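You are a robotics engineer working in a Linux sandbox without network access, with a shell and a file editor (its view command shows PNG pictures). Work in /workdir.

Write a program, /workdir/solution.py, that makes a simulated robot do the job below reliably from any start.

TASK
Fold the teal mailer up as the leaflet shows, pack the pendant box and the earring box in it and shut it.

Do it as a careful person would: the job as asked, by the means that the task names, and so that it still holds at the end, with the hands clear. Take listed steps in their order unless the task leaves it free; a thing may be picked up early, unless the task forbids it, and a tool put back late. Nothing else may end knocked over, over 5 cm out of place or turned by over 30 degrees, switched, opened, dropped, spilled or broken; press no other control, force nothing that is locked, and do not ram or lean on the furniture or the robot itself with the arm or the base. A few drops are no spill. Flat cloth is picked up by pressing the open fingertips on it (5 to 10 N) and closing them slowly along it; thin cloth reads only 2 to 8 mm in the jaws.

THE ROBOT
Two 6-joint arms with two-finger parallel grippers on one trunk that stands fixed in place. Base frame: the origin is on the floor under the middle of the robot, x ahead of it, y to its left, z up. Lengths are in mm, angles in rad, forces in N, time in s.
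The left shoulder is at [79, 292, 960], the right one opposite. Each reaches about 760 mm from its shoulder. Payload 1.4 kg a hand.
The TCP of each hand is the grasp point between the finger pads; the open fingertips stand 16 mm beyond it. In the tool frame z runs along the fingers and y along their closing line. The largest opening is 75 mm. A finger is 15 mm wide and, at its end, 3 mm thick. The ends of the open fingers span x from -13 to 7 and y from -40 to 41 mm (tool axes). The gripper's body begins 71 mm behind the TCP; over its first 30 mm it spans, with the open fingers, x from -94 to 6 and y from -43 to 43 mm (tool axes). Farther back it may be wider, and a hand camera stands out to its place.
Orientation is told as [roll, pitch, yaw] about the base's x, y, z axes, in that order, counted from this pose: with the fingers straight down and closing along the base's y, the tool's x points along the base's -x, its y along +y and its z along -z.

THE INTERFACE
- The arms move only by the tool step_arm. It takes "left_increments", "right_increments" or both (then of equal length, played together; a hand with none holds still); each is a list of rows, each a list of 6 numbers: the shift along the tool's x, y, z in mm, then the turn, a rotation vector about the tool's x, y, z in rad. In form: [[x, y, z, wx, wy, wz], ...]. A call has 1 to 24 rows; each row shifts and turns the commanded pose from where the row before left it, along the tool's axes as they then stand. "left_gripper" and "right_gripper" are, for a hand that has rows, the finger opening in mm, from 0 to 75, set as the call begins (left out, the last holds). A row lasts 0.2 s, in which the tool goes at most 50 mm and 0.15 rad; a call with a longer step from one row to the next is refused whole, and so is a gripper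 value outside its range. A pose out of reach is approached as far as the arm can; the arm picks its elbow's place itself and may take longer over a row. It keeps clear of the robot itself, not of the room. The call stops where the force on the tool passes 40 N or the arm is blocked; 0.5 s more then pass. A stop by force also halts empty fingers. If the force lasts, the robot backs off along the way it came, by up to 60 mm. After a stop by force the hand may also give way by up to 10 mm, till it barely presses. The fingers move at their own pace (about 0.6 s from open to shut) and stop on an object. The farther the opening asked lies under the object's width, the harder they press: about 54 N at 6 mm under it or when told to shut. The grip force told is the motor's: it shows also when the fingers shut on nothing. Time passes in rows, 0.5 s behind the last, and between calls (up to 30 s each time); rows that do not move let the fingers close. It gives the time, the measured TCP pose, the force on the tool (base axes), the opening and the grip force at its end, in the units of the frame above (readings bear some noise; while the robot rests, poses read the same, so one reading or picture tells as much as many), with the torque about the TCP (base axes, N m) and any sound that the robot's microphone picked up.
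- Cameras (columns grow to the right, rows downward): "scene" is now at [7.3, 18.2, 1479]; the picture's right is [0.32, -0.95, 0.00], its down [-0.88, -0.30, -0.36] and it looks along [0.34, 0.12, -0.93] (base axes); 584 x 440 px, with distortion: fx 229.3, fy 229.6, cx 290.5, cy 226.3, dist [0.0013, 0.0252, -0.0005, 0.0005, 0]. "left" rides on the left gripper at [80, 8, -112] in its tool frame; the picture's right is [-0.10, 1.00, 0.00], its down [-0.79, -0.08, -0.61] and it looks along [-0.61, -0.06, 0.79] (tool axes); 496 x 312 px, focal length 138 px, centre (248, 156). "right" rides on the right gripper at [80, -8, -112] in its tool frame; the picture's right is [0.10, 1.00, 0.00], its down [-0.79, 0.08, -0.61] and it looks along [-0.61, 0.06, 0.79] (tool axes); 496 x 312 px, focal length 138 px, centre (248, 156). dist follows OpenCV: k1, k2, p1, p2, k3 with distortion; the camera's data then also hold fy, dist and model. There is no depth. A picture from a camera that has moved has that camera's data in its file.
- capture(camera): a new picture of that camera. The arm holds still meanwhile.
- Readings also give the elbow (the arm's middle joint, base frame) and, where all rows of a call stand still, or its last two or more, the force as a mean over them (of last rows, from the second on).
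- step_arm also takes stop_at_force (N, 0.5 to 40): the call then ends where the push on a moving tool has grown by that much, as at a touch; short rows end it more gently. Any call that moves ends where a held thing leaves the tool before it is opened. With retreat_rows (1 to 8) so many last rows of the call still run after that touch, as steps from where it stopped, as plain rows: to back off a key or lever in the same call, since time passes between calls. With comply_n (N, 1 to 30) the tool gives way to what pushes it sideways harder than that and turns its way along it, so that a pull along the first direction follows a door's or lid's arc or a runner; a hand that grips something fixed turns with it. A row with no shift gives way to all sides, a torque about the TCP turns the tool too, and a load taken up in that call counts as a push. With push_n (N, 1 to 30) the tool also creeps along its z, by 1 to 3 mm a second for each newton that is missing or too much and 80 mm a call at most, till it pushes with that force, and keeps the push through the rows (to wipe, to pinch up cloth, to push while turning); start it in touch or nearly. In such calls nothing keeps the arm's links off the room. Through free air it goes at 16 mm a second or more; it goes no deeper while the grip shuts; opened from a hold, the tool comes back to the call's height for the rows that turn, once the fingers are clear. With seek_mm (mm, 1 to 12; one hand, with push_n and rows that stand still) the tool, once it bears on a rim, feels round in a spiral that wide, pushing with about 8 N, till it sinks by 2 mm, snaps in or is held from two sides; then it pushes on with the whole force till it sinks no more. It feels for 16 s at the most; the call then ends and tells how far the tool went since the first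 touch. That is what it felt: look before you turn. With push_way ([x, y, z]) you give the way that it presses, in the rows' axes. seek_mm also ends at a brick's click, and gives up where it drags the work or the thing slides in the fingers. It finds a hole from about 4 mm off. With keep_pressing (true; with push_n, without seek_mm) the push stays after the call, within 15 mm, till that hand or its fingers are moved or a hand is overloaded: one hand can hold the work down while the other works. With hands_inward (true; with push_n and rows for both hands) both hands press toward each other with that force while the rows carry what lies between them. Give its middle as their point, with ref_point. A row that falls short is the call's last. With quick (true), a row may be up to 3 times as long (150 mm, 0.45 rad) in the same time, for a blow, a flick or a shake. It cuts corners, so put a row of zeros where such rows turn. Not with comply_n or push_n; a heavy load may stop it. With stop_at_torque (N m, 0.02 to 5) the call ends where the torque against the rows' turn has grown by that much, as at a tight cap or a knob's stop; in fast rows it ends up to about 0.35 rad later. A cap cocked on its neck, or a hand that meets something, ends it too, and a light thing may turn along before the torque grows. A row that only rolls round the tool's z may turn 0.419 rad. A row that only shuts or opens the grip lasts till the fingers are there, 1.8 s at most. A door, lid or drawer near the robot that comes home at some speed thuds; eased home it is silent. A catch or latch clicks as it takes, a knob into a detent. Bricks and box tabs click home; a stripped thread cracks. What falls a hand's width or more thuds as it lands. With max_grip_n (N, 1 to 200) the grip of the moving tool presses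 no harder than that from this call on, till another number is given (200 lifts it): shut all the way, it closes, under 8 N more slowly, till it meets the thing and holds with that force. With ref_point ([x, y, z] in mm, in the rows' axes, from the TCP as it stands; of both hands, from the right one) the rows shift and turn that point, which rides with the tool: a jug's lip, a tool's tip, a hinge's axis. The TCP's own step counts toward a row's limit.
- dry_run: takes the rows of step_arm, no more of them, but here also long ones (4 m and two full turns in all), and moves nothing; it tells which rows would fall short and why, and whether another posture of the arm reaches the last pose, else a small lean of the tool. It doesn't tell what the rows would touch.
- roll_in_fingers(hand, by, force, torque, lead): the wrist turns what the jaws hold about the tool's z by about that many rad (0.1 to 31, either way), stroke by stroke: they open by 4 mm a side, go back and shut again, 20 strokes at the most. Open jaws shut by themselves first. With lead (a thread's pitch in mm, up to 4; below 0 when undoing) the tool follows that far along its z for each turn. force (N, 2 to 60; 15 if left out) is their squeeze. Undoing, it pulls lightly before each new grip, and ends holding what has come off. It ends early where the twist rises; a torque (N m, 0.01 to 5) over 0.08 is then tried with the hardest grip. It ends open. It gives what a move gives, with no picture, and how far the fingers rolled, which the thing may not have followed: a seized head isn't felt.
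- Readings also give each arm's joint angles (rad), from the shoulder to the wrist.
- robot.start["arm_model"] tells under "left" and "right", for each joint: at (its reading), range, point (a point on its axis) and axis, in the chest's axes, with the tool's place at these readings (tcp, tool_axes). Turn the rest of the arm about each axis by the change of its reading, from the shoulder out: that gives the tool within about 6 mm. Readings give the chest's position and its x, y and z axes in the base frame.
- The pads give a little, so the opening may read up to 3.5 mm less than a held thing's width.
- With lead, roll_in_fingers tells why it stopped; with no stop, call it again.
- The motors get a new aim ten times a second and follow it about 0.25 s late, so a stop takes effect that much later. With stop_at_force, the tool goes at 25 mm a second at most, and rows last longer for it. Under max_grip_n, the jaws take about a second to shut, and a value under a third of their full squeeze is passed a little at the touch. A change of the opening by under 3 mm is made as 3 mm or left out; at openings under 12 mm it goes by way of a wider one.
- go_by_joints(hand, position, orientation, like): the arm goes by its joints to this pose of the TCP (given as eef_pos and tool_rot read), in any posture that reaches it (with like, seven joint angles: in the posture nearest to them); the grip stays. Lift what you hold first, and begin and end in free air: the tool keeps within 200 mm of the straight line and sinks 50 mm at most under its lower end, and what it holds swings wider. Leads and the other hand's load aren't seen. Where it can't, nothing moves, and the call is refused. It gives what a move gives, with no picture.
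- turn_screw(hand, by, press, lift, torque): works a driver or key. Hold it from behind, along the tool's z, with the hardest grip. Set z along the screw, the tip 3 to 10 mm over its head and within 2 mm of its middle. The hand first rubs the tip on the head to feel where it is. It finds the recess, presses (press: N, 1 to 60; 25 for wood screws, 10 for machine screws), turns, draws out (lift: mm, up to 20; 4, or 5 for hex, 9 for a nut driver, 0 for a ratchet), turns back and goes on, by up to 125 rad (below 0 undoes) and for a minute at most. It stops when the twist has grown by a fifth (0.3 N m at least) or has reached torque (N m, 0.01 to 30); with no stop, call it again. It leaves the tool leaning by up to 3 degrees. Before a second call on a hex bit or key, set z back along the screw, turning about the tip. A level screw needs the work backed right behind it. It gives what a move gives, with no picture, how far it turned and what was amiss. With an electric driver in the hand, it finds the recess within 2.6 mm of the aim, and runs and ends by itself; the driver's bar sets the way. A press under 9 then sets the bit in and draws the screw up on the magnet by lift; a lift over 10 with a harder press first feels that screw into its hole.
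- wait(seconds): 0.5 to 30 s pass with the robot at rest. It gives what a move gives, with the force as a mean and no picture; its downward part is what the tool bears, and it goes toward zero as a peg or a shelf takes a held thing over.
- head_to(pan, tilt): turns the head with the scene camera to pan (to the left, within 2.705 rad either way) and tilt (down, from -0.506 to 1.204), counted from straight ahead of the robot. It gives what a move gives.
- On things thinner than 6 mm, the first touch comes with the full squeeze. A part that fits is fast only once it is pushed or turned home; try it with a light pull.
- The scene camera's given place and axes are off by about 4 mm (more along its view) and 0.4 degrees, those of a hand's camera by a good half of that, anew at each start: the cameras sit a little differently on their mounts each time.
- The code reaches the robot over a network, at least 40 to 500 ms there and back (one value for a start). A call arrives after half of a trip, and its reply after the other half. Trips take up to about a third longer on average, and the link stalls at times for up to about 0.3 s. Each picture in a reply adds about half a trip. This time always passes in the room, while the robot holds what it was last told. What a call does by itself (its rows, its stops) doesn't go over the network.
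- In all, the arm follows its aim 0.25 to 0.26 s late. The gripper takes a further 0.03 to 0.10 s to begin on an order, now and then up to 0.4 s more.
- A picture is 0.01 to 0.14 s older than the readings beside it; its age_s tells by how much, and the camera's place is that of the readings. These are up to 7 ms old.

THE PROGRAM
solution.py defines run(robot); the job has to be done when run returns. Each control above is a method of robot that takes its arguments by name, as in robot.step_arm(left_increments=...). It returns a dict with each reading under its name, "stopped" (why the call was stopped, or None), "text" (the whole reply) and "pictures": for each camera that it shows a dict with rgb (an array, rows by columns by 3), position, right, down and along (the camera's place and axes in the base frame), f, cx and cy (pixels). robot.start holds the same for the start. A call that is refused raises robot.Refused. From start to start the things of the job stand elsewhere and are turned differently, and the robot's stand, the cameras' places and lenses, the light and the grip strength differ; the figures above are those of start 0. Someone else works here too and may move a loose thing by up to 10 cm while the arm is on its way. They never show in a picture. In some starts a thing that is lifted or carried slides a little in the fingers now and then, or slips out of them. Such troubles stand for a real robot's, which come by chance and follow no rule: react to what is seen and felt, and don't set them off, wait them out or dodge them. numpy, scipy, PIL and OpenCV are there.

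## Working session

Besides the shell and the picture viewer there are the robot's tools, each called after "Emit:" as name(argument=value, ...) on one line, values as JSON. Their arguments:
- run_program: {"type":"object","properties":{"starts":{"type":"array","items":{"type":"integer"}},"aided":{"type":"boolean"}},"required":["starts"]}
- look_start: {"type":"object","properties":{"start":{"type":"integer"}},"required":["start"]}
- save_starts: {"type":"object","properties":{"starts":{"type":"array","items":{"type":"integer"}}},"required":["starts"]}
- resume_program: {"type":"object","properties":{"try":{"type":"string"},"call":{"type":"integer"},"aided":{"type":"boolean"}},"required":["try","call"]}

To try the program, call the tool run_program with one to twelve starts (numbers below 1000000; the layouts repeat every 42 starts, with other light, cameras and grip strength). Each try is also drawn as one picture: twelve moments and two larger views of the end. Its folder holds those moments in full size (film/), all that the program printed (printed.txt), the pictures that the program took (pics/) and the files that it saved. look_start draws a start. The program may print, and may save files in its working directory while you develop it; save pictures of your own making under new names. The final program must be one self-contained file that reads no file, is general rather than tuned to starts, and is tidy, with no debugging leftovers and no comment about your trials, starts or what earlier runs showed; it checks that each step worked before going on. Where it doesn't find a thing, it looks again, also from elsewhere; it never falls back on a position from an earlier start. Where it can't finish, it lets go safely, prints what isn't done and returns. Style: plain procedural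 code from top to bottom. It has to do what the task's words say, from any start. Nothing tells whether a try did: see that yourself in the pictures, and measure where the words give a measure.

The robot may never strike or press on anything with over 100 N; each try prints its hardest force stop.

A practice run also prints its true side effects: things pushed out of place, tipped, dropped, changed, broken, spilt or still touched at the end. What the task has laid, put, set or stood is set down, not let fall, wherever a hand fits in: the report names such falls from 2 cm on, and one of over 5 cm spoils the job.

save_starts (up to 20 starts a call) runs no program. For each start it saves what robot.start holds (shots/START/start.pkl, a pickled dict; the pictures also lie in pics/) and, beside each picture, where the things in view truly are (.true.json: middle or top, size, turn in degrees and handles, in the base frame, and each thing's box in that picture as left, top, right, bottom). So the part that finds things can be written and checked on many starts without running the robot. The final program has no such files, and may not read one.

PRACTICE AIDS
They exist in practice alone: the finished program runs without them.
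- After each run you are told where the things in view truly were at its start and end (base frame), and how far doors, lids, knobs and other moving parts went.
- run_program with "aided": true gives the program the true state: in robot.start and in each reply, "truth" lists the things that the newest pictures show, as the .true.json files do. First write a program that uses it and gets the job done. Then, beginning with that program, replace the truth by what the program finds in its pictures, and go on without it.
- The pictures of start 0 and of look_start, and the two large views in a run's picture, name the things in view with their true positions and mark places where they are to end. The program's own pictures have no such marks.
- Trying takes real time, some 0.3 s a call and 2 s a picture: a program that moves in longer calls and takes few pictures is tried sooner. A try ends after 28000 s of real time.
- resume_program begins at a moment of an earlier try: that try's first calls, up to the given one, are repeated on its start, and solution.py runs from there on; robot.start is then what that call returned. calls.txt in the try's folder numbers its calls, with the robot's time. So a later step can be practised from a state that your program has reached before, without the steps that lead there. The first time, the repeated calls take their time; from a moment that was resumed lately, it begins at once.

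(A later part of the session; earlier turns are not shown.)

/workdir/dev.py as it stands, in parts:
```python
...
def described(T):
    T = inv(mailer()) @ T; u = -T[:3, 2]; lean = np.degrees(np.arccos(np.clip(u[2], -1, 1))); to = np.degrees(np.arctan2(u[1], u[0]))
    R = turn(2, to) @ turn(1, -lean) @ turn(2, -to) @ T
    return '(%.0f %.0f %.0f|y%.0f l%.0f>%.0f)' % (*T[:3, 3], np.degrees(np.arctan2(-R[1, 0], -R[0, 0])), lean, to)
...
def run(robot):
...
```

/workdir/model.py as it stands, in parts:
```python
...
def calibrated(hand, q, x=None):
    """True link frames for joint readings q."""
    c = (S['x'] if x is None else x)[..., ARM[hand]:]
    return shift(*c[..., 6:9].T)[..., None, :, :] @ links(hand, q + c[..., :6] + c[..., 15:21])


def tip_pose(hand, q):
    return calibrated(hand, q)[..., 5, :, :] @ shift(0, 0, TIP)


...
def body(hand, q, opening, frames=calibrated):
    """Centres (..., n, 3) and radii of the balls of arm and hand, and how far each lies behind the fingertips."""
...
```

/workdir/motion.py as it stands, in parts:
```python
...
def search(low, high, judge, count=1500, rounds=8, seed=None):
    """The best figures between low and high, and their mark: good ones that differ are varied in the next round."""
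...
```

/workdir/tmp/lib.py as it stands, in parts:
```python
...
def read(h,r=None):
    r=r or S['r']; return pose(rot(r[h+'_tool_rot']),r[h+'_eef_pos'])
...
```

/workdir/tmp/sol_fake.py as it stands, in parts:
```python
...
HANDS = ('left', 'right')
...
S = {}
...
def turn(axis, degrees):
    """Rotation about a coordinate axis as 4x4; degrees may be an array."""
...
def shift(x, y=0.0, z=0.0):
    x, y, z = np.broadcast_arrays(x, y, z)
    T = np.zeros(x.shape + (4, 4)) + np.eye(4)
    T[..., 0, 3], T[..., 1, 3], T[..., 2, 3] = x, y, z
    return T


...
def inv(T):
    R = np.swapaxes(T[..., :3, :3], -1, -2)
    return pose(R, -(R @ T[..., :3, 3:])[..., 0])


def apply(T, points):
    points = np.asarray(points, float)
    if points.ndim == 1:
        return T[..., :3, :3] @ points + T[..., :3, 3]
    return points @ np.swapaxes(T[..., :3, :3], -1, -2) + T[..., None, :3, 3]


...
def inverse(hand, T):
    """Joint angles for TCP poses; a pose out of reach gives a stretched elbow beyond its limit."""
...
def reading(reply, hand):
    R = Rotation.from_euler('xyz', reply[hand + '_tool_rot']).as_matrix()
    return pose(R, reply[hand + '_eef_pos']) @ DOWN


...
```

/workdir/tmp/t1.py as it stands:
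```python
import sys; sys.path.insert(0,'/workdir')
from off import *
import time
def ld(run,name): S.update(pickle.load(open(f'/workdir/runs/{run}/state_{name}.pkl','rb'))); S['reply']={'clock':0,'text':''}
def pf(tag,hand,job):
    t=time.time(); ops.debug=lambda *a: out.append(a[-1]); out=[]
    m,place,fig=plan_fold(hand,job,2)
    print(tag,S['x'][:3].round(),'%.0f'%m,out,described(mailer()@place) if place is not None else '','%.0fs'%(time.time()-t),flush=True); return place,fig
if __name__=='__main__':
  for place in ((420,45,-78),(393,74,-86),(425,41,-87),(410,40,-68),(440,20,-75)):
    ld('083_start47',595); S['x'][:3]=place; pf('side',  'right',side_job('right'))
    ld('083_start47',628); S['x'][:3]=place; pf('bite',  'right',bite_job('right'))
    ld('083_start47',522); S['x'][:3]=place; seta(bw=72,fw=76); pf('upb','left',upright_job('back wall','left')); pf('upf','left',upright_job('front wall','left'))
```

```bash
cd /workdir && cat > tmp/ears.py <<'E'
import glob,re,sys
for f in sorted(sum([glob.glob('/workdir/runs/%s*/out.txt'%r) for r in sys.argv[2:]],[])):
    L=open(f).read().split('\n'); cur={}; st=''
    for i,l in enumerate(L):
        if '==' in l: st=l
        before=dict(cur)
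        for k,v in re.findall(r'\b(bw|fw|[lr][bf]e) (-?\d+)(?![\d(])',l.split('WRONG')[0]): cur[k]=int(v)
        if ' push ' in l and ' ear' in st:
            e=''.join(w[0] for w in st.split()[-3:]); w=e[1]+'w'
            P=[list(map(int,t.split())) for t in re.findall(r'\((.*?)\|',l)]
            if 'got' not in L[i+1] or abs(P[2][0])>70: continue
            G=[list(map(int,t.split())) for t in re.findall(r'\((.*?)\|',L[i+1])]
            pk=dict(re.findall(r'\b(bw|fw|[lr][bf]e) (-?\d+)',L[i+2])) if 'peek' in L[i+2] else {}
            wr=[m for m in L[i-1:i] if 'WRONG' in m]
            bad=int(pk.get(e,0))<135 or int(pk.get(w,99))<70
            if bad or sys.argv[1]=='all': print(f.split('/')[3][1:].replace('_start',':'),e,cur.get(e),w,cur.get(w),re.findall(r'\|(.*?)\)',l)[:2],P[0],G[0],P[1],G[1],'->',pk.get(e),pk.get(w),wr[0].split('WRONG')[1] if wr else '')
E
python3 tmp/ears.py bad 083 084 085 | tr -d ",'" | cut -c1-170; python3 tmp/ears.py all 083 084 085 | awk '{print $2}' | sort | uniq -c | tr '\n' ' '; grep -n "ear" model.py | head
```

```text
83:23 lfe -14 fw 72 [y145 l50>-149 y158 l39>-134] [-123 -75 14] [-124 -74 15] [-107 -27 31] [-109 -42 24] -> 18 98  l -5(0)
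83:23 rbe -14 bw 68 [y111 l64>8 y88 l60>-13] [122 77 11] [123 76 7] [107 26 29] [107 18 28] -> 123 72 
83:23 rbe 68 bw 72 [y87 l56>-24 y67 l53>-41] [107 30 22] [107 26 20] [82 27 23] [81 23 23] -> 154 69 
83:43 lbe -7 bw 66 [y44 l62>158 y87 l53>-155] [-126 69 15] [-127 68 15] [-103 29 35] [-101 25 35] -> 160 61  lbe -3(-7)
83:43 rbe -6 bw 61 [y99 l59>-12 y52 l57>-24] [126 75 9] [126 73 7] [105 30 34] [104 26 31] -> 168 66  fw 81(76) riw 15(11)
83:69 rbe -16 bw 74 [y95 l65>-4 y58 l42>-22] [122 78 11] [123 75 8] [109 24 25] [109 17 22] -> 118 56  rwt -4(1) riw 17(13)
83:8 lbe -15 bw 82 [y86 l53>154 y127 l44>-164] [-122 70 18] [-122 69 17] [-108 22 23] [-105 15 25] -> 20 80  liw 18(13)
83:8 rbe -15 bw 71 [y96 l61>-7 y86 l61>-23] [121 81 11] [123 82 9] [107 26 29] [107 18 29] -> 153 65  rwt -5(1) riw 15(11)
84:109 lbe -32 bw 84 [y109 l34>159 y148 l29>-172] [-115 84 11] [-115 81 6] [-115 24 18] [-113 11 15] -> 25 None  llw -21(-5) riw 17(12)
84:109 rbe -32 bw 80 [y142 l52>16 y113 l56>-15] [113 86 13] [116 83 10] [112 25 21] [114 13 19] -> 5 None  riw 17(12)
84:116 lbe -13 bw 65 [y54 l61>173 y47 l53>-173] [-128 59 16] [-128 60 15] [-100 25 31] [-95 21 33] -> None None  lbe 10(-12) llw -10(-5) riw 17(12)
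84:123 lbe -29 bw 88 [y95 l54>168 y118 l52>-164] [-117 81 19] [-118 82 18] [-114 21 19] [-114 12 16] -> 6 86  rwt -3(1)
84:85 lbe -6 bw 70 [y101 l43>149 y140 l39>-166] [-123 68 15] [-121 70 17] [-106 27 27] [-107 25 27] -> 154 67  l -5(-0) liw 23(18)
84:86 rbe -38 bw 81 [y81 l66>-9 y77 l61>-28] [103 97 10] [103 95 7] [116 26 21] [116 20 17] -> None 77  riw 17(12)
84:92 lbe -13 bw 80 [y94 l37>145 y128 l51>-154] [-122 70 14] [-122 72 13] [-108 23 21] [-108 17 18] -> 9 73  liw 17(13) llw -11(-4)
84:92 lbe 15 bw 73 [y88 l52>164 y109 l52>-152] [-126 54 17] [-127 53 15] [-99 21 24] [-99 17 23] -> 24 None  llw -8(-4)
84:92 lbe 18 bw 73 [y81 l59>171 y103 l56>-148] [-127 52 16] [-127 50 15] [-98 20 24] [-98 11 19] -> 24 None  rwt -4(1) riw 16(12)
84:92 rbe -10 bw 65 [y115 l64>5 y108 l48>-13] [124 76 7] [125 73 6] [106 27 29] [108 22 28] -> 118 None  rwt -6(1) riw 17(12)
84:92 rbe 65 bw 65 [y54 l34>-15 y67 l51>-21] [112 32 26] [112 30 24] [82 26 28] [82 20 23] -> 154 68  rwt -4(1) riw 17(12)
85:126 rbe -14 bw 71 [y125 l55>-6 y106 l42>-36] [123 79 9] [122 84 8] [107 25 28] [113 25 24] -> 148 59  riw 15(9)
85:127 lbe -29 bw 83 [y92 l56>167 y115 l46>-162] [-116 80 15] [-116 77 12] [-112 24 18] [-111 13 15] -> 8 None  bw 87(83) llw -11(-6)
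85:127 lbe 2 bw 83 [y94 l53>164 y130 l42>-157] [-126 59 19] [-125 58 18] [-104 19 22] [-102 14 20] -> 8 82 
85:127 rbe -29 bw 77 [y111 l59>-1 y69 l60>-32] [116 86 9] [117 85 7] [113 24 22] [113 14 16] -> 124 36 
85:128 lbe -25 bw 80 [y98 l53>165 y122 l38>-155] [-119 79 15] [-120 78 12] [-112 23 21] [-111 15 20] -> 17 82  llw -11(-5)
85:131 rbe -34 bw 84 [y71 l48>-0 y93 l47>-17] [109 90 13] [110 85 9] [115 24 18] [115 14 14] -> 4 None  rbe -38(-33)
85:131 rbe 4 bw 80 [y97 l49>8 y74 l51>-37] [126 59 16] [127 58 15] [103 21 22] [102 13 19] -> None None  lwt 5(1)
85:151 lbe -28 bw 78 [y27 l49>166 y76 l56>-147] [-116 85 8] [-118 81 7] [-112 25 22] [-110 11 18] -> 12 None  rbe -39(-29)
85:153 lbe -38 bw 92 [y92 l54>166 y128 l43>-150] [-111 85 19] [-110 86 22] [-117 23 17] [-116 19 15] -> 9 89  riw 17(13)
85:158 lbe -16 bw 76 [y108 l40>168 y135 l37>-164] [-123 75 11] [-122 71 10] [-110 23 22] [-108 15 20] -> 19 78  liw 6(16)
85:158 lbe 17 bw 78 [y85 l49>176 y127 l46>-158] [-128 51 15] [-128 49 14] [-99 18 22] [-97 9 21] -> 30 None 
85:163 lbe -28 bw 89 [y102 l53>173 y125 l55>-149] [-117 80 18] [-118 82 18] [-113 22 18] [-111 14 19] -> 7 80 
85:163 lbe 14 bw 80 [y118 l38>174 y130 l42>-164] [-129 52 15] [-129 53 13] [-100 17 20] [-98 10 21] -> 19 None  l -4(-0)
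     48 lbe      33 lfe      39 rbe      32 rfe 18:    ear = [(90, 54), (137, 54), (137, 97.5), (112, 112), (90, 112)]
21:                ('front ear', 'front wall', (90, -83), [(x, -y) for x, y in ear[::-1]]),
22:                ('back ear', 'back wall', (90, 83), ear),
180:    """Least free room (mm) along joint paths (..., K, 6); the fingertips may be nearer to the panels that they are to touch."""
183:    near = np.maximum(0, 16 - 0.3 * behind) * bool(touching)
184:    slack = 0.3 * near - radii
185:    free = centres[..., 2] - TABLE + near - radii
187:    free = np.minimum(free, (card_distance(frames, centres) + 0.7 * np.outer([name in touching for name in NAMES], near)).min(-2) + slack)
```

```bash
cd /workdir && python3 - <<'E'
import subprocess,re,numpy as np
rows=subprocess.run('python3 tmp/ears.py all 083 084 085',shell=True,capture_output=True,text=True).stdout.split('\n')
R={}
for r in rows:
    if not r: continue
    t=r.split(); V=[np.array(list(map(int,v.split(',')))) for v in re.findall(r'\[(-?\d+, -?\d+, -?\d+)\]',r)]
    res=r.split('->')[1].split()[0]; ok=res!='None' and int(res)>100
    y=re.findall(r'y(-?\d+) l(\d+)>(-?\d+)',r)
    if int(t[2])>30: continue
    sx=1 if t[1][0]=='r' else -1; sy=1 if t[1][1]=='b' else -1
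    h=np.array([90*sx,51.5*sy])
    R.setdefault((t[1],ok),[]).append([int(t[2]),int(t[4]),*(V[1]-V[0]),*(V[3]-V[2]),np.linalg.norm(V[2][:2]-h),np.linalg.norm(V[3][:2]-h),V[2][2],V[3][2],int(y[1][0]),int(y[1][1]),abs(int(y[1][2]))])
np.set_printoptions(precision=0,suppress=True,linewidth=200)
for k in sorted(R): a=np.array(R[k]); print(k,len(a),a.mean(0),'sd',a.std(0)[5:12])
E
```

```text
('lbe', False) 16 [-12.  80.  -0.  -1.  -1.   2.  -8.  -2.  35.  41.  21.  20. 117.  46. 158.] sd [1. 3. 2. 3. 4. 3. 4.]
('lbe', True) 32 [-10.  80.   0.   0.  -0.   0.  -6.  -1.  34.  39.  22.  21. 102.  50. 160.] sd [1. 2. 1. 3. 4. 4. 5.]
('lfe', False) 1 [-14.  72.  -1.   1.   1.  -2. -15.  -7.  30.  21.  31.  24. 158.  39. 134.] sd [0. 0. 0. 0. 0. 0. 0.]
('lfe', True) 32 [-31.  81.  -0.   0.   0.  -1.   3.   0.  34.  36.  23.  23.  50.  39. 157.] sd [2. 2. 2. 2. 2. 3. 4.]
('rbe', False) 4 [-25.  81.   1.  -3.  -3.   0.  -9.  -3.  35.  43.  20.  17.  89.  54.  24.] sd [1. 2. 1. 2. 2. 2. 2.]
('rbe', True) 31 [-18.  74.   1.  -1.  -1.   0.  -7.  -2.  33.  38.  26.  24.  81.  52.  26.] sd [2. 3. 2. 3. 4. 4. 4.]
('rfe', True) 32 [-32.  79.  -0.   1.   1.   0.   3.   2.  34.  36.  23.  25.  -7.  42.  38.] sd [2. 3. 2. 2. 3. 3. 4.]
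```

```bash
cd /workdir && awk '/roll the left wall/{p=1} p' runs/085_start128/out.txt | grep -v 'plan ' | cut -c1-165 | sed -n '5,62p'
```

```text
1072.3    got (-176 1 3|y99 l62>-167)(-145 -0 45|y76 l60>-155)(-94 4 56|y52 l36>-155) [-3.8, 5.4, 8.9]
         peek lfe 108 lbe 96 low 92 lwt 2
1078.7   look 120/171 lfe 85 lbe 85 low 48  WRONG low 24(48) liw -4(24)
1078.7 == 558 roll the left wall
1086.0   look 176/216   WRONG rwt -4(1)
1097.5   look 118/131   WRONG rwt -4(1)
1097.5 push left (-130 4 34|y179 l50>177) (-118 4 44|y173 l41>173) (-98 4 51|y168 l35>165)
1106.7    got (-131 4 34|y179 l50>177)(-116 5 51|y173 l42>172)(-98 5 52|y168 l36>165) [-0.2, 1.5, -0.3]
         peek lfe 90 lbe 90 low 90
1112.4   look 182/213 lfe 85 lbe 85 low 50  WRONG rwt -5(1)
1112.4 == 578 roll the left wall
1112.4 slide [423.3  98.9 -76.2] [431.8 104.4 -80.8] -1.7 14.5 -1.9
1145.9   look 134/156   WRONG rwt -4(1)
1155.2 pin right (135 11 2|y11 l1>-105) [2.8, -0.4, 10.7] dz -0.8 roll 1.2
1163.3   look 166/195   WRONG rwt -4(1)
1173.1 pin left (-51 17 4|y75 l29>-101) [1.6, 0.3, 7.7] dz -0.1 roll 1.4
1174.6   look 229/271 lfe 84 low 48 at 430,103,741,-81 t0  WRONG rwt -4(1)
1178.1   look 231/273 lfe 82 at 420,96,741,-75 t0  WRONG rwt -4(1)
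1196.9   look 75/91   WRONG rwt -4(1)
1206.3 pin right (131 -1 -3|y-4 l12>1) [-2.8, -1.2, 24.1] dz -5.2 roll -0.8
1214.1   look 69/103   WRONG rwt -4(1)
1214.1 push left (-75 69 38|y80 l76>168) (-75 64 39|y73 l70>162) (-75 56 41|y92 l34>149)
1222.8    got (-75 70 36|y80 l76>169)(-74 67 41|y74 l71>163)(-75 57 42|y91 l35>150) [1.1, 1.1, -0.1]
         peek bw 93 lbe 88
1230.2   look 103/156   WRONG rwt -4(1)
1246.2   look 118/139   WRONG rwt -4(1)
1246.2 push left (-16 -64 49|y-58 l21>-106) (-16 -60 49|y-47 l28>-95) (-16 -53 50|y-41 l34>-86)
1254.7    got (-17 -64 48|y-58 l20>-105)(-13 -58 50|y-47 l28>-96)(-13 -53 49|y-41 l33>-87) [-2.3, 1.4, 0.7]
         peek fw 93 lfe 88
1260.6   look 150/188   WRONG rwt -4(1)
1273.8   look 102/123  off [ 1.   0.8 -0.1] WRONG rwt -4(1)
1273.8 bite left [ 0.1 26.4 -0.8 -0.5 36. ] [60.  60.  60.  58.  54.  53.  48.  37.  26.  10.5]
         peek lbe 90 low 90 lwt 11 liw 44
         peek bw 88 lfe 90 lwt 26 liw 134
1296.2 squeezed 10.0 22.3 (-91 1 15|y90 l26>-90) [0.4, 0.7, 1.3]
         peek lwt 54 liw 124
1299.6 seating 7 15 11.6 19.7 (-93 -1 13|y90 l26>-75) [-2.2, 7.5, 14.5]
         peek lwt 61 liw 119
1302.7 seating -3 8 10.0 6.8 (-93 -7 8|y90 l24>-97) [4.9, -3.6, -1.0]
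1306.3 seating 10 22 13.6 26.2 (-94 -9 7|y89 l24>-68) [-2.8, 10.1, 13.4]
         peek lwt 62 liw 117
1310.3 stopped: stopped in row 12 (right hand): the force on the tool passed its limit at 40 N (the readings are from after the stop); the commanded pose is now the 
While trying to roll the left wall: a hand met something.
1315.3   look 220/261 low 84 lwt 39 liw 95 at 416,98,742,-74 t0  WRONG lwt 4(39) liw 21(95) rwt -4(1)
1329.9   look 199/260 lfe 87 lbe 85 low 51 lwt 35 liw 74 at 418,94,741,-74 t0 off [0.5 4.4 0.6] WRONG low 87(51) lwt 4(35) liw 21(74)
1329.9 == 695 roll the left wall
1338.7   look 76/98   WRONG liw 21(74) rwt -4(1)
1348.9 pin right (135 -4 -1|y4 l12>6) [-2.2, -1.1, 23.9] dz -4.1 roll -0.1
1359.7   look 47/75   WRONG low 86(51) lwt 4(35) liw 21(74) rwt -4(1)
1359.7 push left (-33 62 74|y82 l73>163) (-33 59 74|y85 l67>159) (-33 53 75|y93 l53>157)
1369.5    got (-33 60 73|y82 l73>163)(-33 57 75|y85 l67>158)(-32 53 74|y92 l53>157) [5.6, 1.2, -0.8]
         peek bw 93 l 2
1375.9   look 91/126   WRONG low 86(51) lwt 4(35) liw 21(74) rwt -4(1)
1385.1   look 120/161   WRONG lwt 6(35) liw 20(74) rwt -4(1)
1385.1 bite left [ 1.  28.7 -2.2  0.4 37.7] [60.  60.  60.  58.  54.  53.  48.  37.  26.  10.5]
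         peek lwt 126 liw -17
1400.9 stopped: stopped in row 3 (left hand): the force on the tool passed its limit at 48 N (the readings are from after the stop); the commanded pose is now the me
While trying to roll the left wall: a hand met something.
```

```bash
cd /workdir && for n in 128 131 140 151; do grep -B4 "passed its limit" runs/085_start$n/out.txt | grep -v 'plan \|^--\|look' | sed -E 's/stopped: stopped in (row [0-9]+) \((.).*limit at ([0-9]+ N).*\[\] /STOP \1 \2 \3 /' | cut -c1-140 | sed "s/^ */$n /" ; done | grep -v 'seating\|bite\|lwt' | head -44; cd tmp; python3 lean.py 085 | cut -c1-150 | head -12
```

```text
128 158.8 == 81 fold the left inner wall
128 189.1 STOP row 9 l 40 N [1.0, -0.9, -0.4] [1.7, 0.6, 0.0]
128 393.5 pin left (-59 20 1|y87 l32>87) [0.5, 1.4, 27.5] dz -1.4 roll 0.2
128 401.1 push right (54 -112 8|y165 l41>-42) (54 -66 50|y171 l39>-66) (54 -6 25|y165 l55>-56)
128 410.6 STOP row 6 r 40 N [4.1, 2.5, 6.6] [0.2, -1.3, -1.6]
128 1310.3 STOP row 12 r 40 N [-0.8, -1.1, 3.8] [-2.7, -1.7, 5.0]
128 1400.9 STOP row 3 l 48 N [-5.1, 0.7, 15.4] [1.7, -1.3, 8.2]
128 1439.6 pin right (138 -6 -1|y7 l11>11) [-3.1, -1.0, 22.7] dz -3.6 roll -0.7
128 1457.8 STOP row 4 l 47 N [-6.2, 6.6, 15.2] [-0.6, -2.8, 6.3]
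131 385.0 == 269 fold the front wall
131 404.1 pin left (-47 25 1|y104 l27>102) [-4.9, 1.5, 23.5] dz -2.5 roll 0.7
131 412.9 push right (50 -112 7|y173 l41>-42) (50 -68 49|y162 l38>-48) (50 -6 24|y141 l50>-58)
131 422.3 STOP row 6 r 40 N [2.1, 1.8, 5.4] [-0.1, 1.2, -1.3]
140 302.9 == 193 fold the front wall
140 329.5 pin left (-55 27 1|y108 l29>106) [0.8, 0.4, 24.7] dz -1.3 roll 0.7
140 337.7 push right (48 -111 7|y179 l38>-45) (48 -69 49|y-172 l49>-53) (48 -6 25|y-161 l50>-43)
140 346.4 STOP row 6 r 55 N [5.2, 2.2, 7.0] [1.0, 0.2, 1.3]
140 467.6 pin left (-21 26 0|y109 l34>107) [-0.8, 1.8, 25.6] dz -2.5 roll 0.5
140 474.7 push right (55 -111 7|y-174 l36>-54) (55 -67 50|y-171 l38>-66) (55 -6 23|y-167 l53>-75)
140 483.8 STOP row 6 l 40 N [4.8, 1.5, 5.7] [-0.6, 0.3, -2.0]
151 471.8 pin right (77 -5 3|y-1 l32>-1) [-3.7, 0.6, 24.0] dz -0.0 roll -0.3
151 479.3 push left (-98 167 7|y90 l62>-175) (-78 139 77|y83 l81>168) (-78 44 117|y90 l65>155)
151 491.3 STOP row 6 r 40 N [-0.9, -0.5, 1.1] [-1.2, -1.6, 2.6]
126 ld the back wall left forearm 8 N call 296 q [  6.  53.  98.  31.  51. -58.] card 45(9) leaflet 22(8)
126 ll the left wall left forearm 12 N call 522 q [ -4.  71.  54.  64.  58. -19.] card 34(9) leaflet 22(8)
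127 ld the back wall left forearm 5 N call 268 q [  3.  70.  65.  54.  55. -54.] table 54(12) card 56(6) leaflet 23(8)
151 ld the back wall left forearm 4 N call 304 q [ 0. 53. 93. 68. 58. 33.] card 1(12)
151 he left back ear left forearm 8 N call 475 q [-4. 67. 57. 70. 47. 67.] card 52(12) leaflet 32(8)
151 ll the left wall left forearm 5 N call 735 q [ -5.  72.  52.  82.  38. -20.] card 47(12) leaflet 22(8)
156 ld the back wall left forearm 14 N call 304 q [ 21.  59.  84.  64.  49. -28.] leaflet 23(8)
158 ld the back wall left forearm 7 N call 245 q [ 18.  48. 115.  26.  59. -49.] card 58(9) leaflet 21(8)
163 ld the back wall left forearm 5 N call 241 q [16. 57. 88. 34. 78. 24.] leaflet 33(8)
163 ld the back wall left forearm 9 N call 256 q [ 10.  69.  69.  60.  56. -21.] table 52(8) card 52(12) leaflet 22(8)
166 ld the back wall left forearm 8 N call 296 q [ 14.  49. 110.  23.  54. -55.] table 60(12) card 57(12) leaflet 19(8)
```

```bash
cd /workdir && grep -h -i "leant" runs/085_start1{26,56,51}/texts.txt | cut -c1-260 | head -4; for n in 131 140; do grep -A9 -B1 "passed its limit" runs/085_start$n/texts.txt | grep -E "^##|limit|leant|met |touch" | cut -c1-330 | head -4; done; sed -n '/^def body/,/^def room/p' model.py | head -40; grep -n "WRIST" model.py kin.py
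```

```text
the left forearm leant on something, up to 4 N
the left forearm leant on something, up to 8 N
the left forearm leant on something, up to 12 N
the left forearm leant on something, up to 5 N
stopped in row 6 (right hand): the force on the tool passed its limit at 40 N (the readings are from after the stop); the commanded pose is now the measured one
## 288 step_arm {'right_increments': 5} 
stopped in row 6 (right hand): the force on the tool passed its limit at 55 N (the readings are from after the stop); the commanded pose is now the measured one
## 213 step_arm {'right_increments': 5} 
stopped in row 6 (left hand): the force on the tool passed its limit at 40 N (the readings are from after the stop); the commanded pose is now the measured one
## 294 step_arm {'right_increments': 4} 
def body(hand, q, opening, frames=calibrated):
    """Centres (..., n, 3) and radii of the balls of arm and hand, and how far each lies behind the fingertips."""
    F = frames(hand, q)
    G = F[..., ARM_BALLS[:, 0], :, :]
    arm = (G[..., :3, :3] @ ARM_BALLS[:, 1:4, None])[..., 0] + G[..., :3, 3]
    balls = np.vstack([hand_balls(opening), *S['load'].get(hand, [])])
    centres = np.concatenate([arm, apply(F[..., 5, :, :] @ shift(0, 0, TIP), balls[:, :3])], -2)
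    return centres, np.r_[ARM_BALLS[:, 4], balls[:, 3]], np.r_[np.full(len(ARM_BALLS), 200), -balls[:, 2]]


def room(hand, q, opening, shapes=None, touching=()):
model.py:140:WRIST = 8  # the ball of the wrist's motor, whose housing has corners
model.py:182:    radii[WRIST] += 15
```

```bash
cd /workdir && sed -n '118,168p' model.py; cat tmp/lean.py; grep -n "leaflet" things.py | head; grep -i -A12 leaflet shots/0/pics/*scene.true.json 2>/dev/null | tr -d '\n ' | cut -c1-300; ls shots | head -3
```

```text
    free = np.minimum(plate_distance(points).min(-1), inland(points[..., :len(RIM[0]), :]).min(-1))
    for frame, half in S['things'].values():
        gaps = box_distance(points, frame, half)
        free = np.minimum(free, gaps.min(-1) + np.clip(gaps, -2, 0).sum(-1))
    return free


def card_distance(frames, points):
    """Distance of points (..., K, n, 3) from each panel of the K shapes: (..., K, panel, n)."""
    local = apply(inv(frames).astype(np.float32), points[..., None, :, :]).astype(np.float32)
    outside = (local[..., :2] @ np.swapaxes(BORDER[..., :2], 1, 2).astype(np.float32) + BORDER[:, None, :, 2].astype(np.float32)).max(-1)
    return np.hypot(np.maximum(outside, 0), local[..., 2]) - CARD


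# ---------------------------------------------------------------- shapes of the robot
# Hand poses below are those of the fingertips' end, with the tool's axes.

TIP = 16.0
ARM_BALLS = np.array([
    [1, 0, 0, 264, 50], [2, 0, 0, 60, 40], [2, -18, 0, 118, 36], [2, -40, 0, 182, 38], [2, -60, 0, 245, 42],
    [2, -60, 16, 250, 42], [2, -60, -16, 250, 42], [3, 0, 0, 74, 34], [3, -38, 0, 74, 40], [3, 20, 0, 74, 40],
    [3, -35, 0, 35, 38], [4, 0, 0, 0, 34], [4, 0, 0, 35, 32]])
WRIST = 8  # the ball of the wrist's motor, whose housing has corners


def hand_balls(opening):
    """Balls (x, y, z, radius) that fill the hand."""
    balls = []
    for h, width, count in ((1.5, 12, 3), (7, 17, 3), (13, 22, 3), (20, 28, 3), (28, 34, 3), (38, 41, 3), (50, 50, 3), (62, 60, 3), (74, 80, 4)):
        r = 1.25 + 0.115 * h
        for x in np.linspace(6 - r, 6 - width + r, count):
            balls += [(x, s * (opening / 2 + r), -h, r) for s in (-1, 1)]
    balls += [(x, y, -98, 15) for x in (-8, -32, -56, -80) for y in (-29, 0, 29)]
    return np.array(balls + [(-44, 0, -130, 32), (10, 0, -135, 12), (45, 0, -138, 12), (92, 0, -132, 24)])


def calibrated(hand, q, x=None):
    """True link frames for joint readings q."""
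    c = (S['x'] if x is None else x)[..., ARM[hand]:]
    return shift(*c[..., 6:9].T)[..., None, :, :] @ links(hand, q + c[..., :6] + c[..., 15:21])


def tip_pose(hand, q):
    return calibrated(hand, q)[..., 5, :, :] @ shift(0, 0, TIP)


def joints_for(hand, T):
    c = S['x'][ARM[hand]:]
    return inverse(hand, shift(*-c[6:9]) @ T @ shift(0, 0, -TIP)) - c[:6] - c[15:21]


from t1 import *
import re
for d in sorted(glob.glob('/workdir/runs/%s_start*'%sys.argv[1])):
    txt=open(d+'/texts.txt').read().split('## ')[1:]; states=sorted(int(f.split('_')[-1][:-4]) for f in glob.glob(d+'/state_*.pkl'))
    stages={int(l.split()[2]):' '.join(l.split()[3:]) for l in open(d+'/out.txt') if ' == ' in l}; best={}
    for t in txt:
        m=re.search(r'the (\w+) ([\w ]+) leant on ([\w ]+), up to (\d+) N',t)
        if m:
            n=int(t.split()[0]); st=max(s for s in states if s<=n); k=(st,m[1],m[2])
            if int(m[4])>best.get(k,(0,))[0]: best[k]=(int(m[4]),n,t)
    for (st,hand,part),(f,n,t) in best.items():
        ld(d.split('/')[-1],st); g=lambda k: np.array(eval(re.search(hand+'_'+k+r': (.*)',t)[1]))
        q=inverse(hand,reading({hand+'_eef_pos':g('eef_pos'),hand+'_tool_rot':g('tool_rot')},hand)); c,r,b=body(hand,q,0); c,r=c[:13],r[:13]
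        gaps={'plate':plate_distance(c)-r,'table':c[:,2]-TABLE-r,'card':card_distance(panels(shape()[None]),c[None]).min((0,1))-r,**{k:box_distance(c,*v)-r for k,v in S['things'].items() if k in('wall','leaflet')}}
        print(d.split('start')[1],stages[st][-16:],hand,part,f,'N call',n,'q',q.round(),' '.join('%s %.0f(%d)'%(k,v.min(),v.argmin()) for k,v in gaps.items() if v.min()<60))
24:    if kind == 'leaflet':
59:    """Find the table's front edge, the wall at its right end, the leaflet, and the board with the two boxes."""
70:    place, leaflet = find_face(views, 'leaflet', LEAFLET, sheets, [-1100, 250, -40], [-200, 700, 40])
71:    S['things']['leaflet'] = sheets(place) @ shift(0, 0, 2 - LEAFLET[2]), LEAFLET
72:    marks = [table / 0.17, leaflet / 0.08, find_board(views, np.array([550, -100]), 450) / 0.12]
0
1
10
```

```bash
cd /workdir/tmp && export OMP_NUM_THREADS=1 OPENBLAS_NUM_THREADS=1; sed -n '56,74p' ../things.py; grep -n "^LEAFLET\|LEAFLET =" ../things.py; python3 - <<'E'
src=open('lean.py').read().replace("        print(d.split","""        F,h=S['things']['leaflet']; t=S['true'].get('mailer leaflet'); loc=apply(inv(F),c[8]); 
        Tt=shift(*t['centre'])@turn(2,t['yaw'])@turn(0,54) if t else F
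        L=calibrated(hand,q)[3]; near=apply(F,np.clip(loc,-h,h))
        print(d[-3:],f,'ball in model',loc.round(),'in true',apply(inv(Tt),c[8]).round(),'contact in link',apply(inv(L),near).round(), t and t['size'])
        if 0: print(d.split""")
import sys; sys.argv=[0,'085']; exec(src)
E
```

```text
def find_room(views):
    """Find the table's front edge, the wall at its right end, the leaflet, and the board with the two boxes."""
    def tables(figures):
        return shift(*S['x'][:2], TABLE) @ turn(2, figures[..., 2]) @ shift(figures[..., 0] - 600, 400 - figures[..., 1])

    def sheets(figures):
        return corner @ shift(figures[..., 0], figures[..., 1]) @ turn(2, figures[..., 2]) @ turn(0, 54) @ shift(0, LEAFLET[1])

    place, table = find_face(views, 'table', [600, 400], tables, [420, 50, -125], [900, 340, -15], rim=SQUARE[:12])
    corner = tables(place) @ shift(600, -400)
    S['edge'] = np.r_[corner[:2, 1], corner[:2, 1] @ corner[:2, 3]]
    S['things']['wall'] = corner @ shift(292), np.array([300, 2000, 2000])
    place, leaflet = find_face(views, 'leaflet', LEAFLET, sheets, [-1100, 250, -40], [-200, 700, 40])
    S['things']['leaflet'] = sheets(place) @ shift(0, 0, 2 - LEAFLET[2]), LEAFLET
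    marks = [table / 0.17, leaflet / 0.08, find_board(views, np.array([550, -100]), 450) / 0.12]
    marks += [find_item(views, name, S['things']['board'][0][:2, 3], 200, 0.08) / 0.08 for name in ITEMS]
    debug('room', corner[:2, 3], S['edge'], place, np.array(marks), *[(n, S['things'][n][0][:3, 3]) for n in S['things'] if n != 'wall'])
8:LEAFLET = np.array([210, 164, 60])
126 8 ball in model [-107.  -70.  122.] in true [-104.  -69.   62.] contact in link [-81.  31. 107.] [420.0, 193.0, 265.0]
126 12 ball in model [ 20. -44. 122.] in true [ 23. -42.  61.] contact in link [-78.  37. 103.] [420.0, 193.0, 265.0]
127 5 ball in model [  5. -89. 123.] in true [  3. -85.  59.] contact in link [-74.  41. 105.] [420.0, 193.0, 265.0]
151 4 ball in model [-43. -86. 162.] in true [-39. -85. 103.] contact in link [-124.   53.   89.] [420.0, 193.0, 265.0]
151 8 ball in model [ 60. -27. 132.] in true [ 62. -25.  71.] contact in link [-87.  41. 106.] [420.0, 193.0, 265.0]
151 5 ball in model [ 55. -54. 122.] in true [ 57. -52.  62.] contact in link [-86.  36.  92.] [420.0, 193.0, 265.0]
156 14 ball in model [-95. -69. 123.] in true [-93. -64.  57.] contact in link [-93.  22.  93.] [420.0, 193.0, 265.0]
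158 7 ball in model [-144.  -75.  121.] in true [-138.  -72.   59.] contact in link [-80.  29. 108.] [420.0, 193.0, 265.0]
163 5 ball in model [-48. -59. 133.] in true [-50. -57.  71.] contact in link [-89.  28. 117.] [420.0, 193.0, 265.0]
163 9 ball in model [  5. -97. 122.] in true [  3. -94.  59.] contact in link [-88.  28.  95.] [420.0, 193.0, 265.0]
166 8 ball in model [-50. -70. 119.] in true [-47. -68.  57.] contact in link [-79.  26. 108.] [420.0, 193.0, 265.0]
```

```bash
cd /workdir/tmp && export OMP_NUM_THREADS=1 OPENBLAS_NUM_THREADS=1; sed -n '/^def arm_gap/,$p' ../model.py | tail -9; cat > stops.py <<'E'
from t1 import *
import re
for d in sorted(glob.glob('/workdir/runs/%s_start*'%sys.argv[1])):
    txt=open(d+'/texts.txt').read().split('## ')[1:]; states=sorted(int(f.split('_')[-1][:-4]) for f in glob.glob(d+'/state_*.pkl'))
    stages={int(l.split()[2]):' '.join(l.split()[3:]) for l in open(d+'/out.txt') if ' == ' in l}
    for k,t in enumerate(txt):
        if 'passed its limit' in t:
            n=int(t.split()[0]); st=max(s for s in states if s<=n); nx=min(s for s in states if s>=n)
            if 'roll' in stages[st]: continue
            ld(d.split('/')[-1],st); print(d[-3:],stages[st][-16:],t.split('\n')[0][:90],re.search(r'row \d+ \(\w+',t)[0])
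            for u in (txt[k-1],t):
                if 'eef_pos' not in u: continue
                g=lambda h,k: np.array(eval(re.search(h+'_'+k+r': (.*)',u)[1]))
                q={h:inverse(h,reading({h+'_eef_pos':g(h,'eef_pos'),h+'_tool_rot':g(h,'tool_rot')},h)) for h in HANDS}
                B={h:body(h,q[h],44*(h=='left')) for h in HANDS}
                D=np.linalg.norm(B['left'][0][:,None]-B['right'][0],axis=2)-B['left'][1][:,None]-B['right'][1]; i,j=np.unravel_index(D.argmin(),D.shape)
                print('   ',*[described(tip_pose(h,q[h])) for h in HANDS],'gap %.0f (%d,%d)'%(D.min(),i,j),q['right'].round(),g('left','force'),g('right','force'))
E
python3 stops.py 085 | cut -c1-200
```

```text
        return centres[..., keep, :], radii[keep]

    (a, ra), (b, rb) = coarse(hand, q), coarse(other(hand), other_q)
    d = (a * a).sum(-1)[..., :, None] + (b * b).sum(-1)[..., None, :] - 2 * a @ np.swapaxes(b, -1, -2)
    return (np.sqrt(np.maximum(d, 0)) - ra[:, None] - rb).min((-1, -2)) - 25


def other(hand):
    return 'left' if hand == 'right' else 'right'
128  left inner wall 94 step_arm {'left_increments': 10}  row 9 (left
    (-186 39 14|y90 l22>6) (352 -185 231|y103 l1>104) gap 400 (6,80) [  1.   3. 100.  79.  -0. -36.] [-4.   2.5 25. ] [0.9 0.5 0.1]
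    (-185 38 27|y88 l41>-4) (352 -185 231|y103 l1>104) gap 346 (6,80) [  1.   3. 100.  79.   0. -36.] [ 1.  -0.9 -0.4] [1.7 0.6 0. ]
128 d the front wall 214 step_arm {'right_increments': 6, 'left_increments': 6}  row 6 (right
    (-45 14 1|y102 l33>100) (96 -67 33|y-176 l33>-51) gap 100 (84,78) [ 47.  18. 141. -10.  -7. -68.] [-1.6  4.6 28.3] [-12.8 -11.4   8.6]
    (-45 16 5|y103 l33>101) (95 -55 6|y-180 l34>-42) gap 101 (84,78) [ 42.  26. 138. -13. -14. -67.] [4.1 2.5 6.6] [ 0.2 -1.3 -1.6]
131 d the front wall 287 step_arm {'right_increments': 6, 'left_increments': 6}  row 6 (right
    (-49 24 0|y104 l28>103) (50 -91 39|y161 l34>-42) gap 80 (84,78) [ 43.  22. 129.   0. -19. -51.] [ 2.3  1.5 27.6] [-12.8  -8.6   8.9]
    (-48 32 5|y105 l27>104) (63 -91 3|y145 l30>-43) gap 88 (84,78) [ 41.  30. 125.   1. -17. -38.] [2.1 1.8 5.4] [-0.1  1.2 -1.3]
140 d the front wall 212 step_arm {'right_increments': 6, 'left_increments': 6}  row 6 (right
    (-53 32 1|y108 l28>107) (57 -91 28|y-174 l43>-51) gap 129 (84,78) [ 46.  24. 145. -33.  -9. -63.] [ 4.2  2.6 26. ] [-14.  -10.3   4. ]
    (-55 40 6|y109 l27>109) (76 -67 7|y-171 l38>-48) gap 120 (84,78) [ 40.  29. 138. -25. -14. -71.] [5.2 2.2 7. ] [1.  0.2 1.3]
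140 d the front wall 293 step_arm {'right_increments': 6, 'left_increments': 6}  row 6 (left
    (-27 -38 1|y107 l34>105) (46 -140 46|y-173 l37>-67) gap 106 (84,78) [ 41.  18. 144. -20. -11. -83.] [-0.9  1.1 25.4] [-3.4 -3.9  0.4]
    (-26 -36 6|y107 l34>106) (51 -114 13|y-172 l39>-74) gap 93 (13,17) [ 42.  30. 141. -33.  -7. -86.] [4.8 1.5 5.7] [-0.6  0.3 -2. ]
151 ld the back wall 248 step_arm {'left_increments': 11, 'right_increments': 11}  row 6 (right
    (-79 138 73|y83 l79>169) (79 -7 5|y-1 l31>-1) gap 189 (13,84) [ 27.  58.  83.  46. -32.  85.] [ 1.5  3.3 -4. ] [-3.4 -2.5 24.4]
    (-78 109 97|y84 l80>164) (77 -7 7|y-1 l32>-1) gap 165 (13,84) [ 27.  57.  83.  46. -33.  85.] [-0.9 -0.5  1.1] [-1.2 -1.6  2.6]
156 ld the back wall 357 step_arm {'left_increments': 18, 'right_increments': 18}  row 11 (right
    (-34 10 14|y53 l35>112) (144 5 -0|y-16 l23>-16) gap 111 (75,84) [ 31.  64.  68.  50. -23.  89.] [-1.5 -2.  24.1] [-4.5 -1.3 38.9]
    (-39 18 31|y68 l44>119) (144 11 11|y-16 l24>-18) gap 137 (61,84) [ 31.  63.  67.  51. -24.  89.] [1.6 1.5 0.2] [-1.8 -1.4 15.4]
```

```bash
cd /workdir && for n in 128 131 140; do grep -E "push right|stopped|got|fw |== .*front" runs/085_start$n/out.txt | awk '$1+0<700 || /peek/' | sed -n '/front wall/,$p' | grep -v "==" | sed -E 's/stopped: stopped in (row [0-9]+).*/STOP/' | cut -c1-135 | head -11| sed "s/^ */$n /"; done; grep -h -m1 "push right (.*-11" runs/085*/out.txt | cut -c1-110
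```

```text
128 292.9 lever left fw to50 level -1.2 slant 1.0 risen -0.7 [0.5 1.7 0.5] [74.  17.3 70.8 12.8 65.2  0. ]
128 295.8   look 109/115 fw 18 at 347,64,742,-70 t0 off [-3.5  1.1  0.6] 
128 401.1 push right (54 -112 8|y165 l41>-42) (54 -66 50|y171 l39>-66) (54 -6 25|y165 l55>-56)
128 410.6 STOP
128 414.3   look 256/270 fw 20 at 371,54,742,-49 t0  
128 452.9 push right (42 -111 7|y172 l36>-55) (42 -67 50|y168 l38>-33) (42 -6 24|y147 l45>-57)
128 476.1    got (44 -111 7|y171 l36>-56)(44 -67 50|y168 l39>-33)(41 -23 33|y153 l43>-46) [3.0, 5.1, 17.7]
128 peek fw 160 lfe -73 rfe -73
128 483.8   look 296/339 fw 95 lfe -40 rfe -40 off [-0.8  3.6  0.3] 
128 540.5    got (-95 178 5|y74 l62>172)(-77 147 75|y89 l77>176)(-73 47 126|y55 l60>156) [0.0, 2.0, -1.2]
128 598.0    got (-44 110 48|y55 l77>140)(-43 52 66|y36 l67>132)(-44 8 42|y38 l55>133) [-2.8, 0.3, 21.1]
131 382.4 lever left fw to50 level 1.3 slant 1.0 risen -1.3 [0.9 4.  0.8] [73.8 16.7 68.8 10.6 65.2  0.1]
131 385.0   look 116/125 fw 16 at 384,73,742,-63 t0  
131 412.9 push right (50 -112 7|y173 l41>-42) (50 -68 49|y162 l38>-48) (50 -6 24|y141 l50>-58)
131 422.3 STOP
131 459.1 lever left fw to59 level 0.8 slant 0.8 risen -2.0 [0.9 3.4 1.7] [69.8 16.8 67.   4.  65.9  0.1]
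131 461.5   look 125/162 fw 24  
131 490.6 push right (48 -108 14|y-6 l42>-82) (48 -62 51|y-6 l42>-68) (48 -6 22|y19 l40>-88)
131 513.1    got (49 -106 15|y-6 l42>-82)(49 -62 50|y-6 l42>-69)(49 -14 34|y11 l39>-80) [1.6, 2.8, 20.3]
131 peek fw 160 lfe -75 rfe -75 at 406,81,741,-52 t0
131 520.7   look 238/303 fw 96 lfe -42 rfe -42 off [ 1.  -2.5  0.3] WRONG rfe -18(-42)
131 634.4    got (-99 165 4|y87 l62>-178)(-78 142 75|y66 l77>170)(-79 40 117|y62 l57>-178) [2.2, 2.8, -0.2]
140 252.3 lever left fw to49 level 0.4 slant 0.7 risen -0.4 [1.1 3.4 0.4] [74.2 16.8 65.   0.  65.   0.1]
140 254.8   look 148/160 fw 4 at 407,55,742,-71 t0  WRONG fw 10(4)
140 261.2   look 198/205   WRONG fw 10(4)
140 277.1 lever left fw to59 level 0.5 slant 1.0 risen -0.7 [1.7 4.7 0.8] [74.2 16.6 66.3  0.  66.   0. ]
140 279.8   look 151/164 at 412,56,742,-71 t0  WRONG fw 10(5)
140 286.3   look 196/204   WRONG fw 10(5)
140 300.1 lever left fw to59 level 0.3 slant 1.0 risen -0.5 [1.5 3.7 1. ] [74.2 16.5 66.3  2.6 65.   0.1]
140 302.9   look 148/161 fw 7 at 422,57,742,-72 t0 off [-3.7  4.9  0.5] WRONG fw 13(7)
140 337.7 push right (48 -111 7|y179 l38>-45) (48 -69 49|y-172 l49>-53) (48 -6 25|y-161 l50>-43)
140 346.4 STOP
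140 349.6   look 277/284 fw 10 at 454,65,742,-56 t0  
 464.2 push right (55 -113 8|y165 l46>-25) (55 -64 51|y175 l58>-34) (55 -6 24|y164 l47>-45)
 305.4 push right (56 -111 7|y172 l37>-51) (56 -66 50|y172 l30>-30) (56 -6 25|y165 l52>-54)
 401.1 push right (54 -112 8|y165 l41>-42) (54 -66 50|y171 l39>-66) (54 -6 25|y165 l55>-56)
 412.9 push right (50 -112 7|y173 l41>-42) (50 -68 49|y162 l38>-48) (50 -6 24|y141 l50>-58)
 516.5 push right (58 -113 8|y165 l47>-23) (58 -64 51|y166 l61>-33) (58 -6 24|y-177 l46>-45)
 337.7 push right (48 -111 7|y179 l38>-45) (48 -69 49|y-172 l49>-53) (48 -6 25|y-161 l50>-43)
 409.2 push right (59 -114 8|y162 l47>-30) (60 -69 50|y133 l50>-39) (60 -5 22|y123 l26>-72)
 317.2 push right (59 -111 7|y173 l36>-52) (59 -67 50|y165 l35>-42) (59 -6 24|y160 l48>-51)
 402.8 push right (49 -113 8|y157 l43>-32) (49 -64 51|y159 l55>-35) (49 -6 24|y160 l48>-53)
 371.0 push right (52 -111 8|y176 l48>-30) (52 -66 50|y-180 l51>-39) (52 -6 24|y152 l46>-42)
 324.4 push right (55 -113 7|y162 l42>-29) (55 -65 50|y148 l41>-61) (55 -6 24|y118 l50>-49)
 376.2 push right (57 -111 8|y173 l45>-35) (57 -68 50|y163 l34>-38) (57 -6 24|y152 l53>-68)
```

```bash
cd /workdir; python3 - <<'E'
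import glob,re,numpy as np
R={}
for f in sorted(glob.glob('runs/08[345]*/out.txt')):
    L=open(f).read().split('\n'); st=''
    for i,l in enumerate(L):
        if '==' in l: st=' '.join(l.split()[-2:])
        if ' push ' in l:
            g=[m for m in L[i+1:i+14] if ' got ' in m or '==' in m][:1]
            if not g or 'got' not in g[0]: continue
            P=[np.array(list(map(int,t.split()))) for t in re.findall(r'\((.*?)\|',l)]; G=[np.array(list(map(int,t.split()))) for t in re.findall(r'\((.*?)\|',g[0])]
            if len(G)==3: R.setdefault(st,[]).append(np.linalg.norm(P[1]-G[1]))
for k,v in R.items(): print(k,len(v),np.sort(v)[::-1][:5].round())
E
```

```text
front wall 43 [18. 18. 12. 10.  9.]
back wall 76 [14. 12. 10. 10. 10.]
back ear 87 [15. 13. 13. 12. 12.]
front ear 65 [17. 10.  9.  9.  8.]
left wall 124 [15. 11. 10. 10.  9.]
lid wing 46 [11.  9.  8.  7.  7.]
right wall 22 [7. 7. 6. 6. 6.]
the lid 4 [5. 4. 4. 2.]
```

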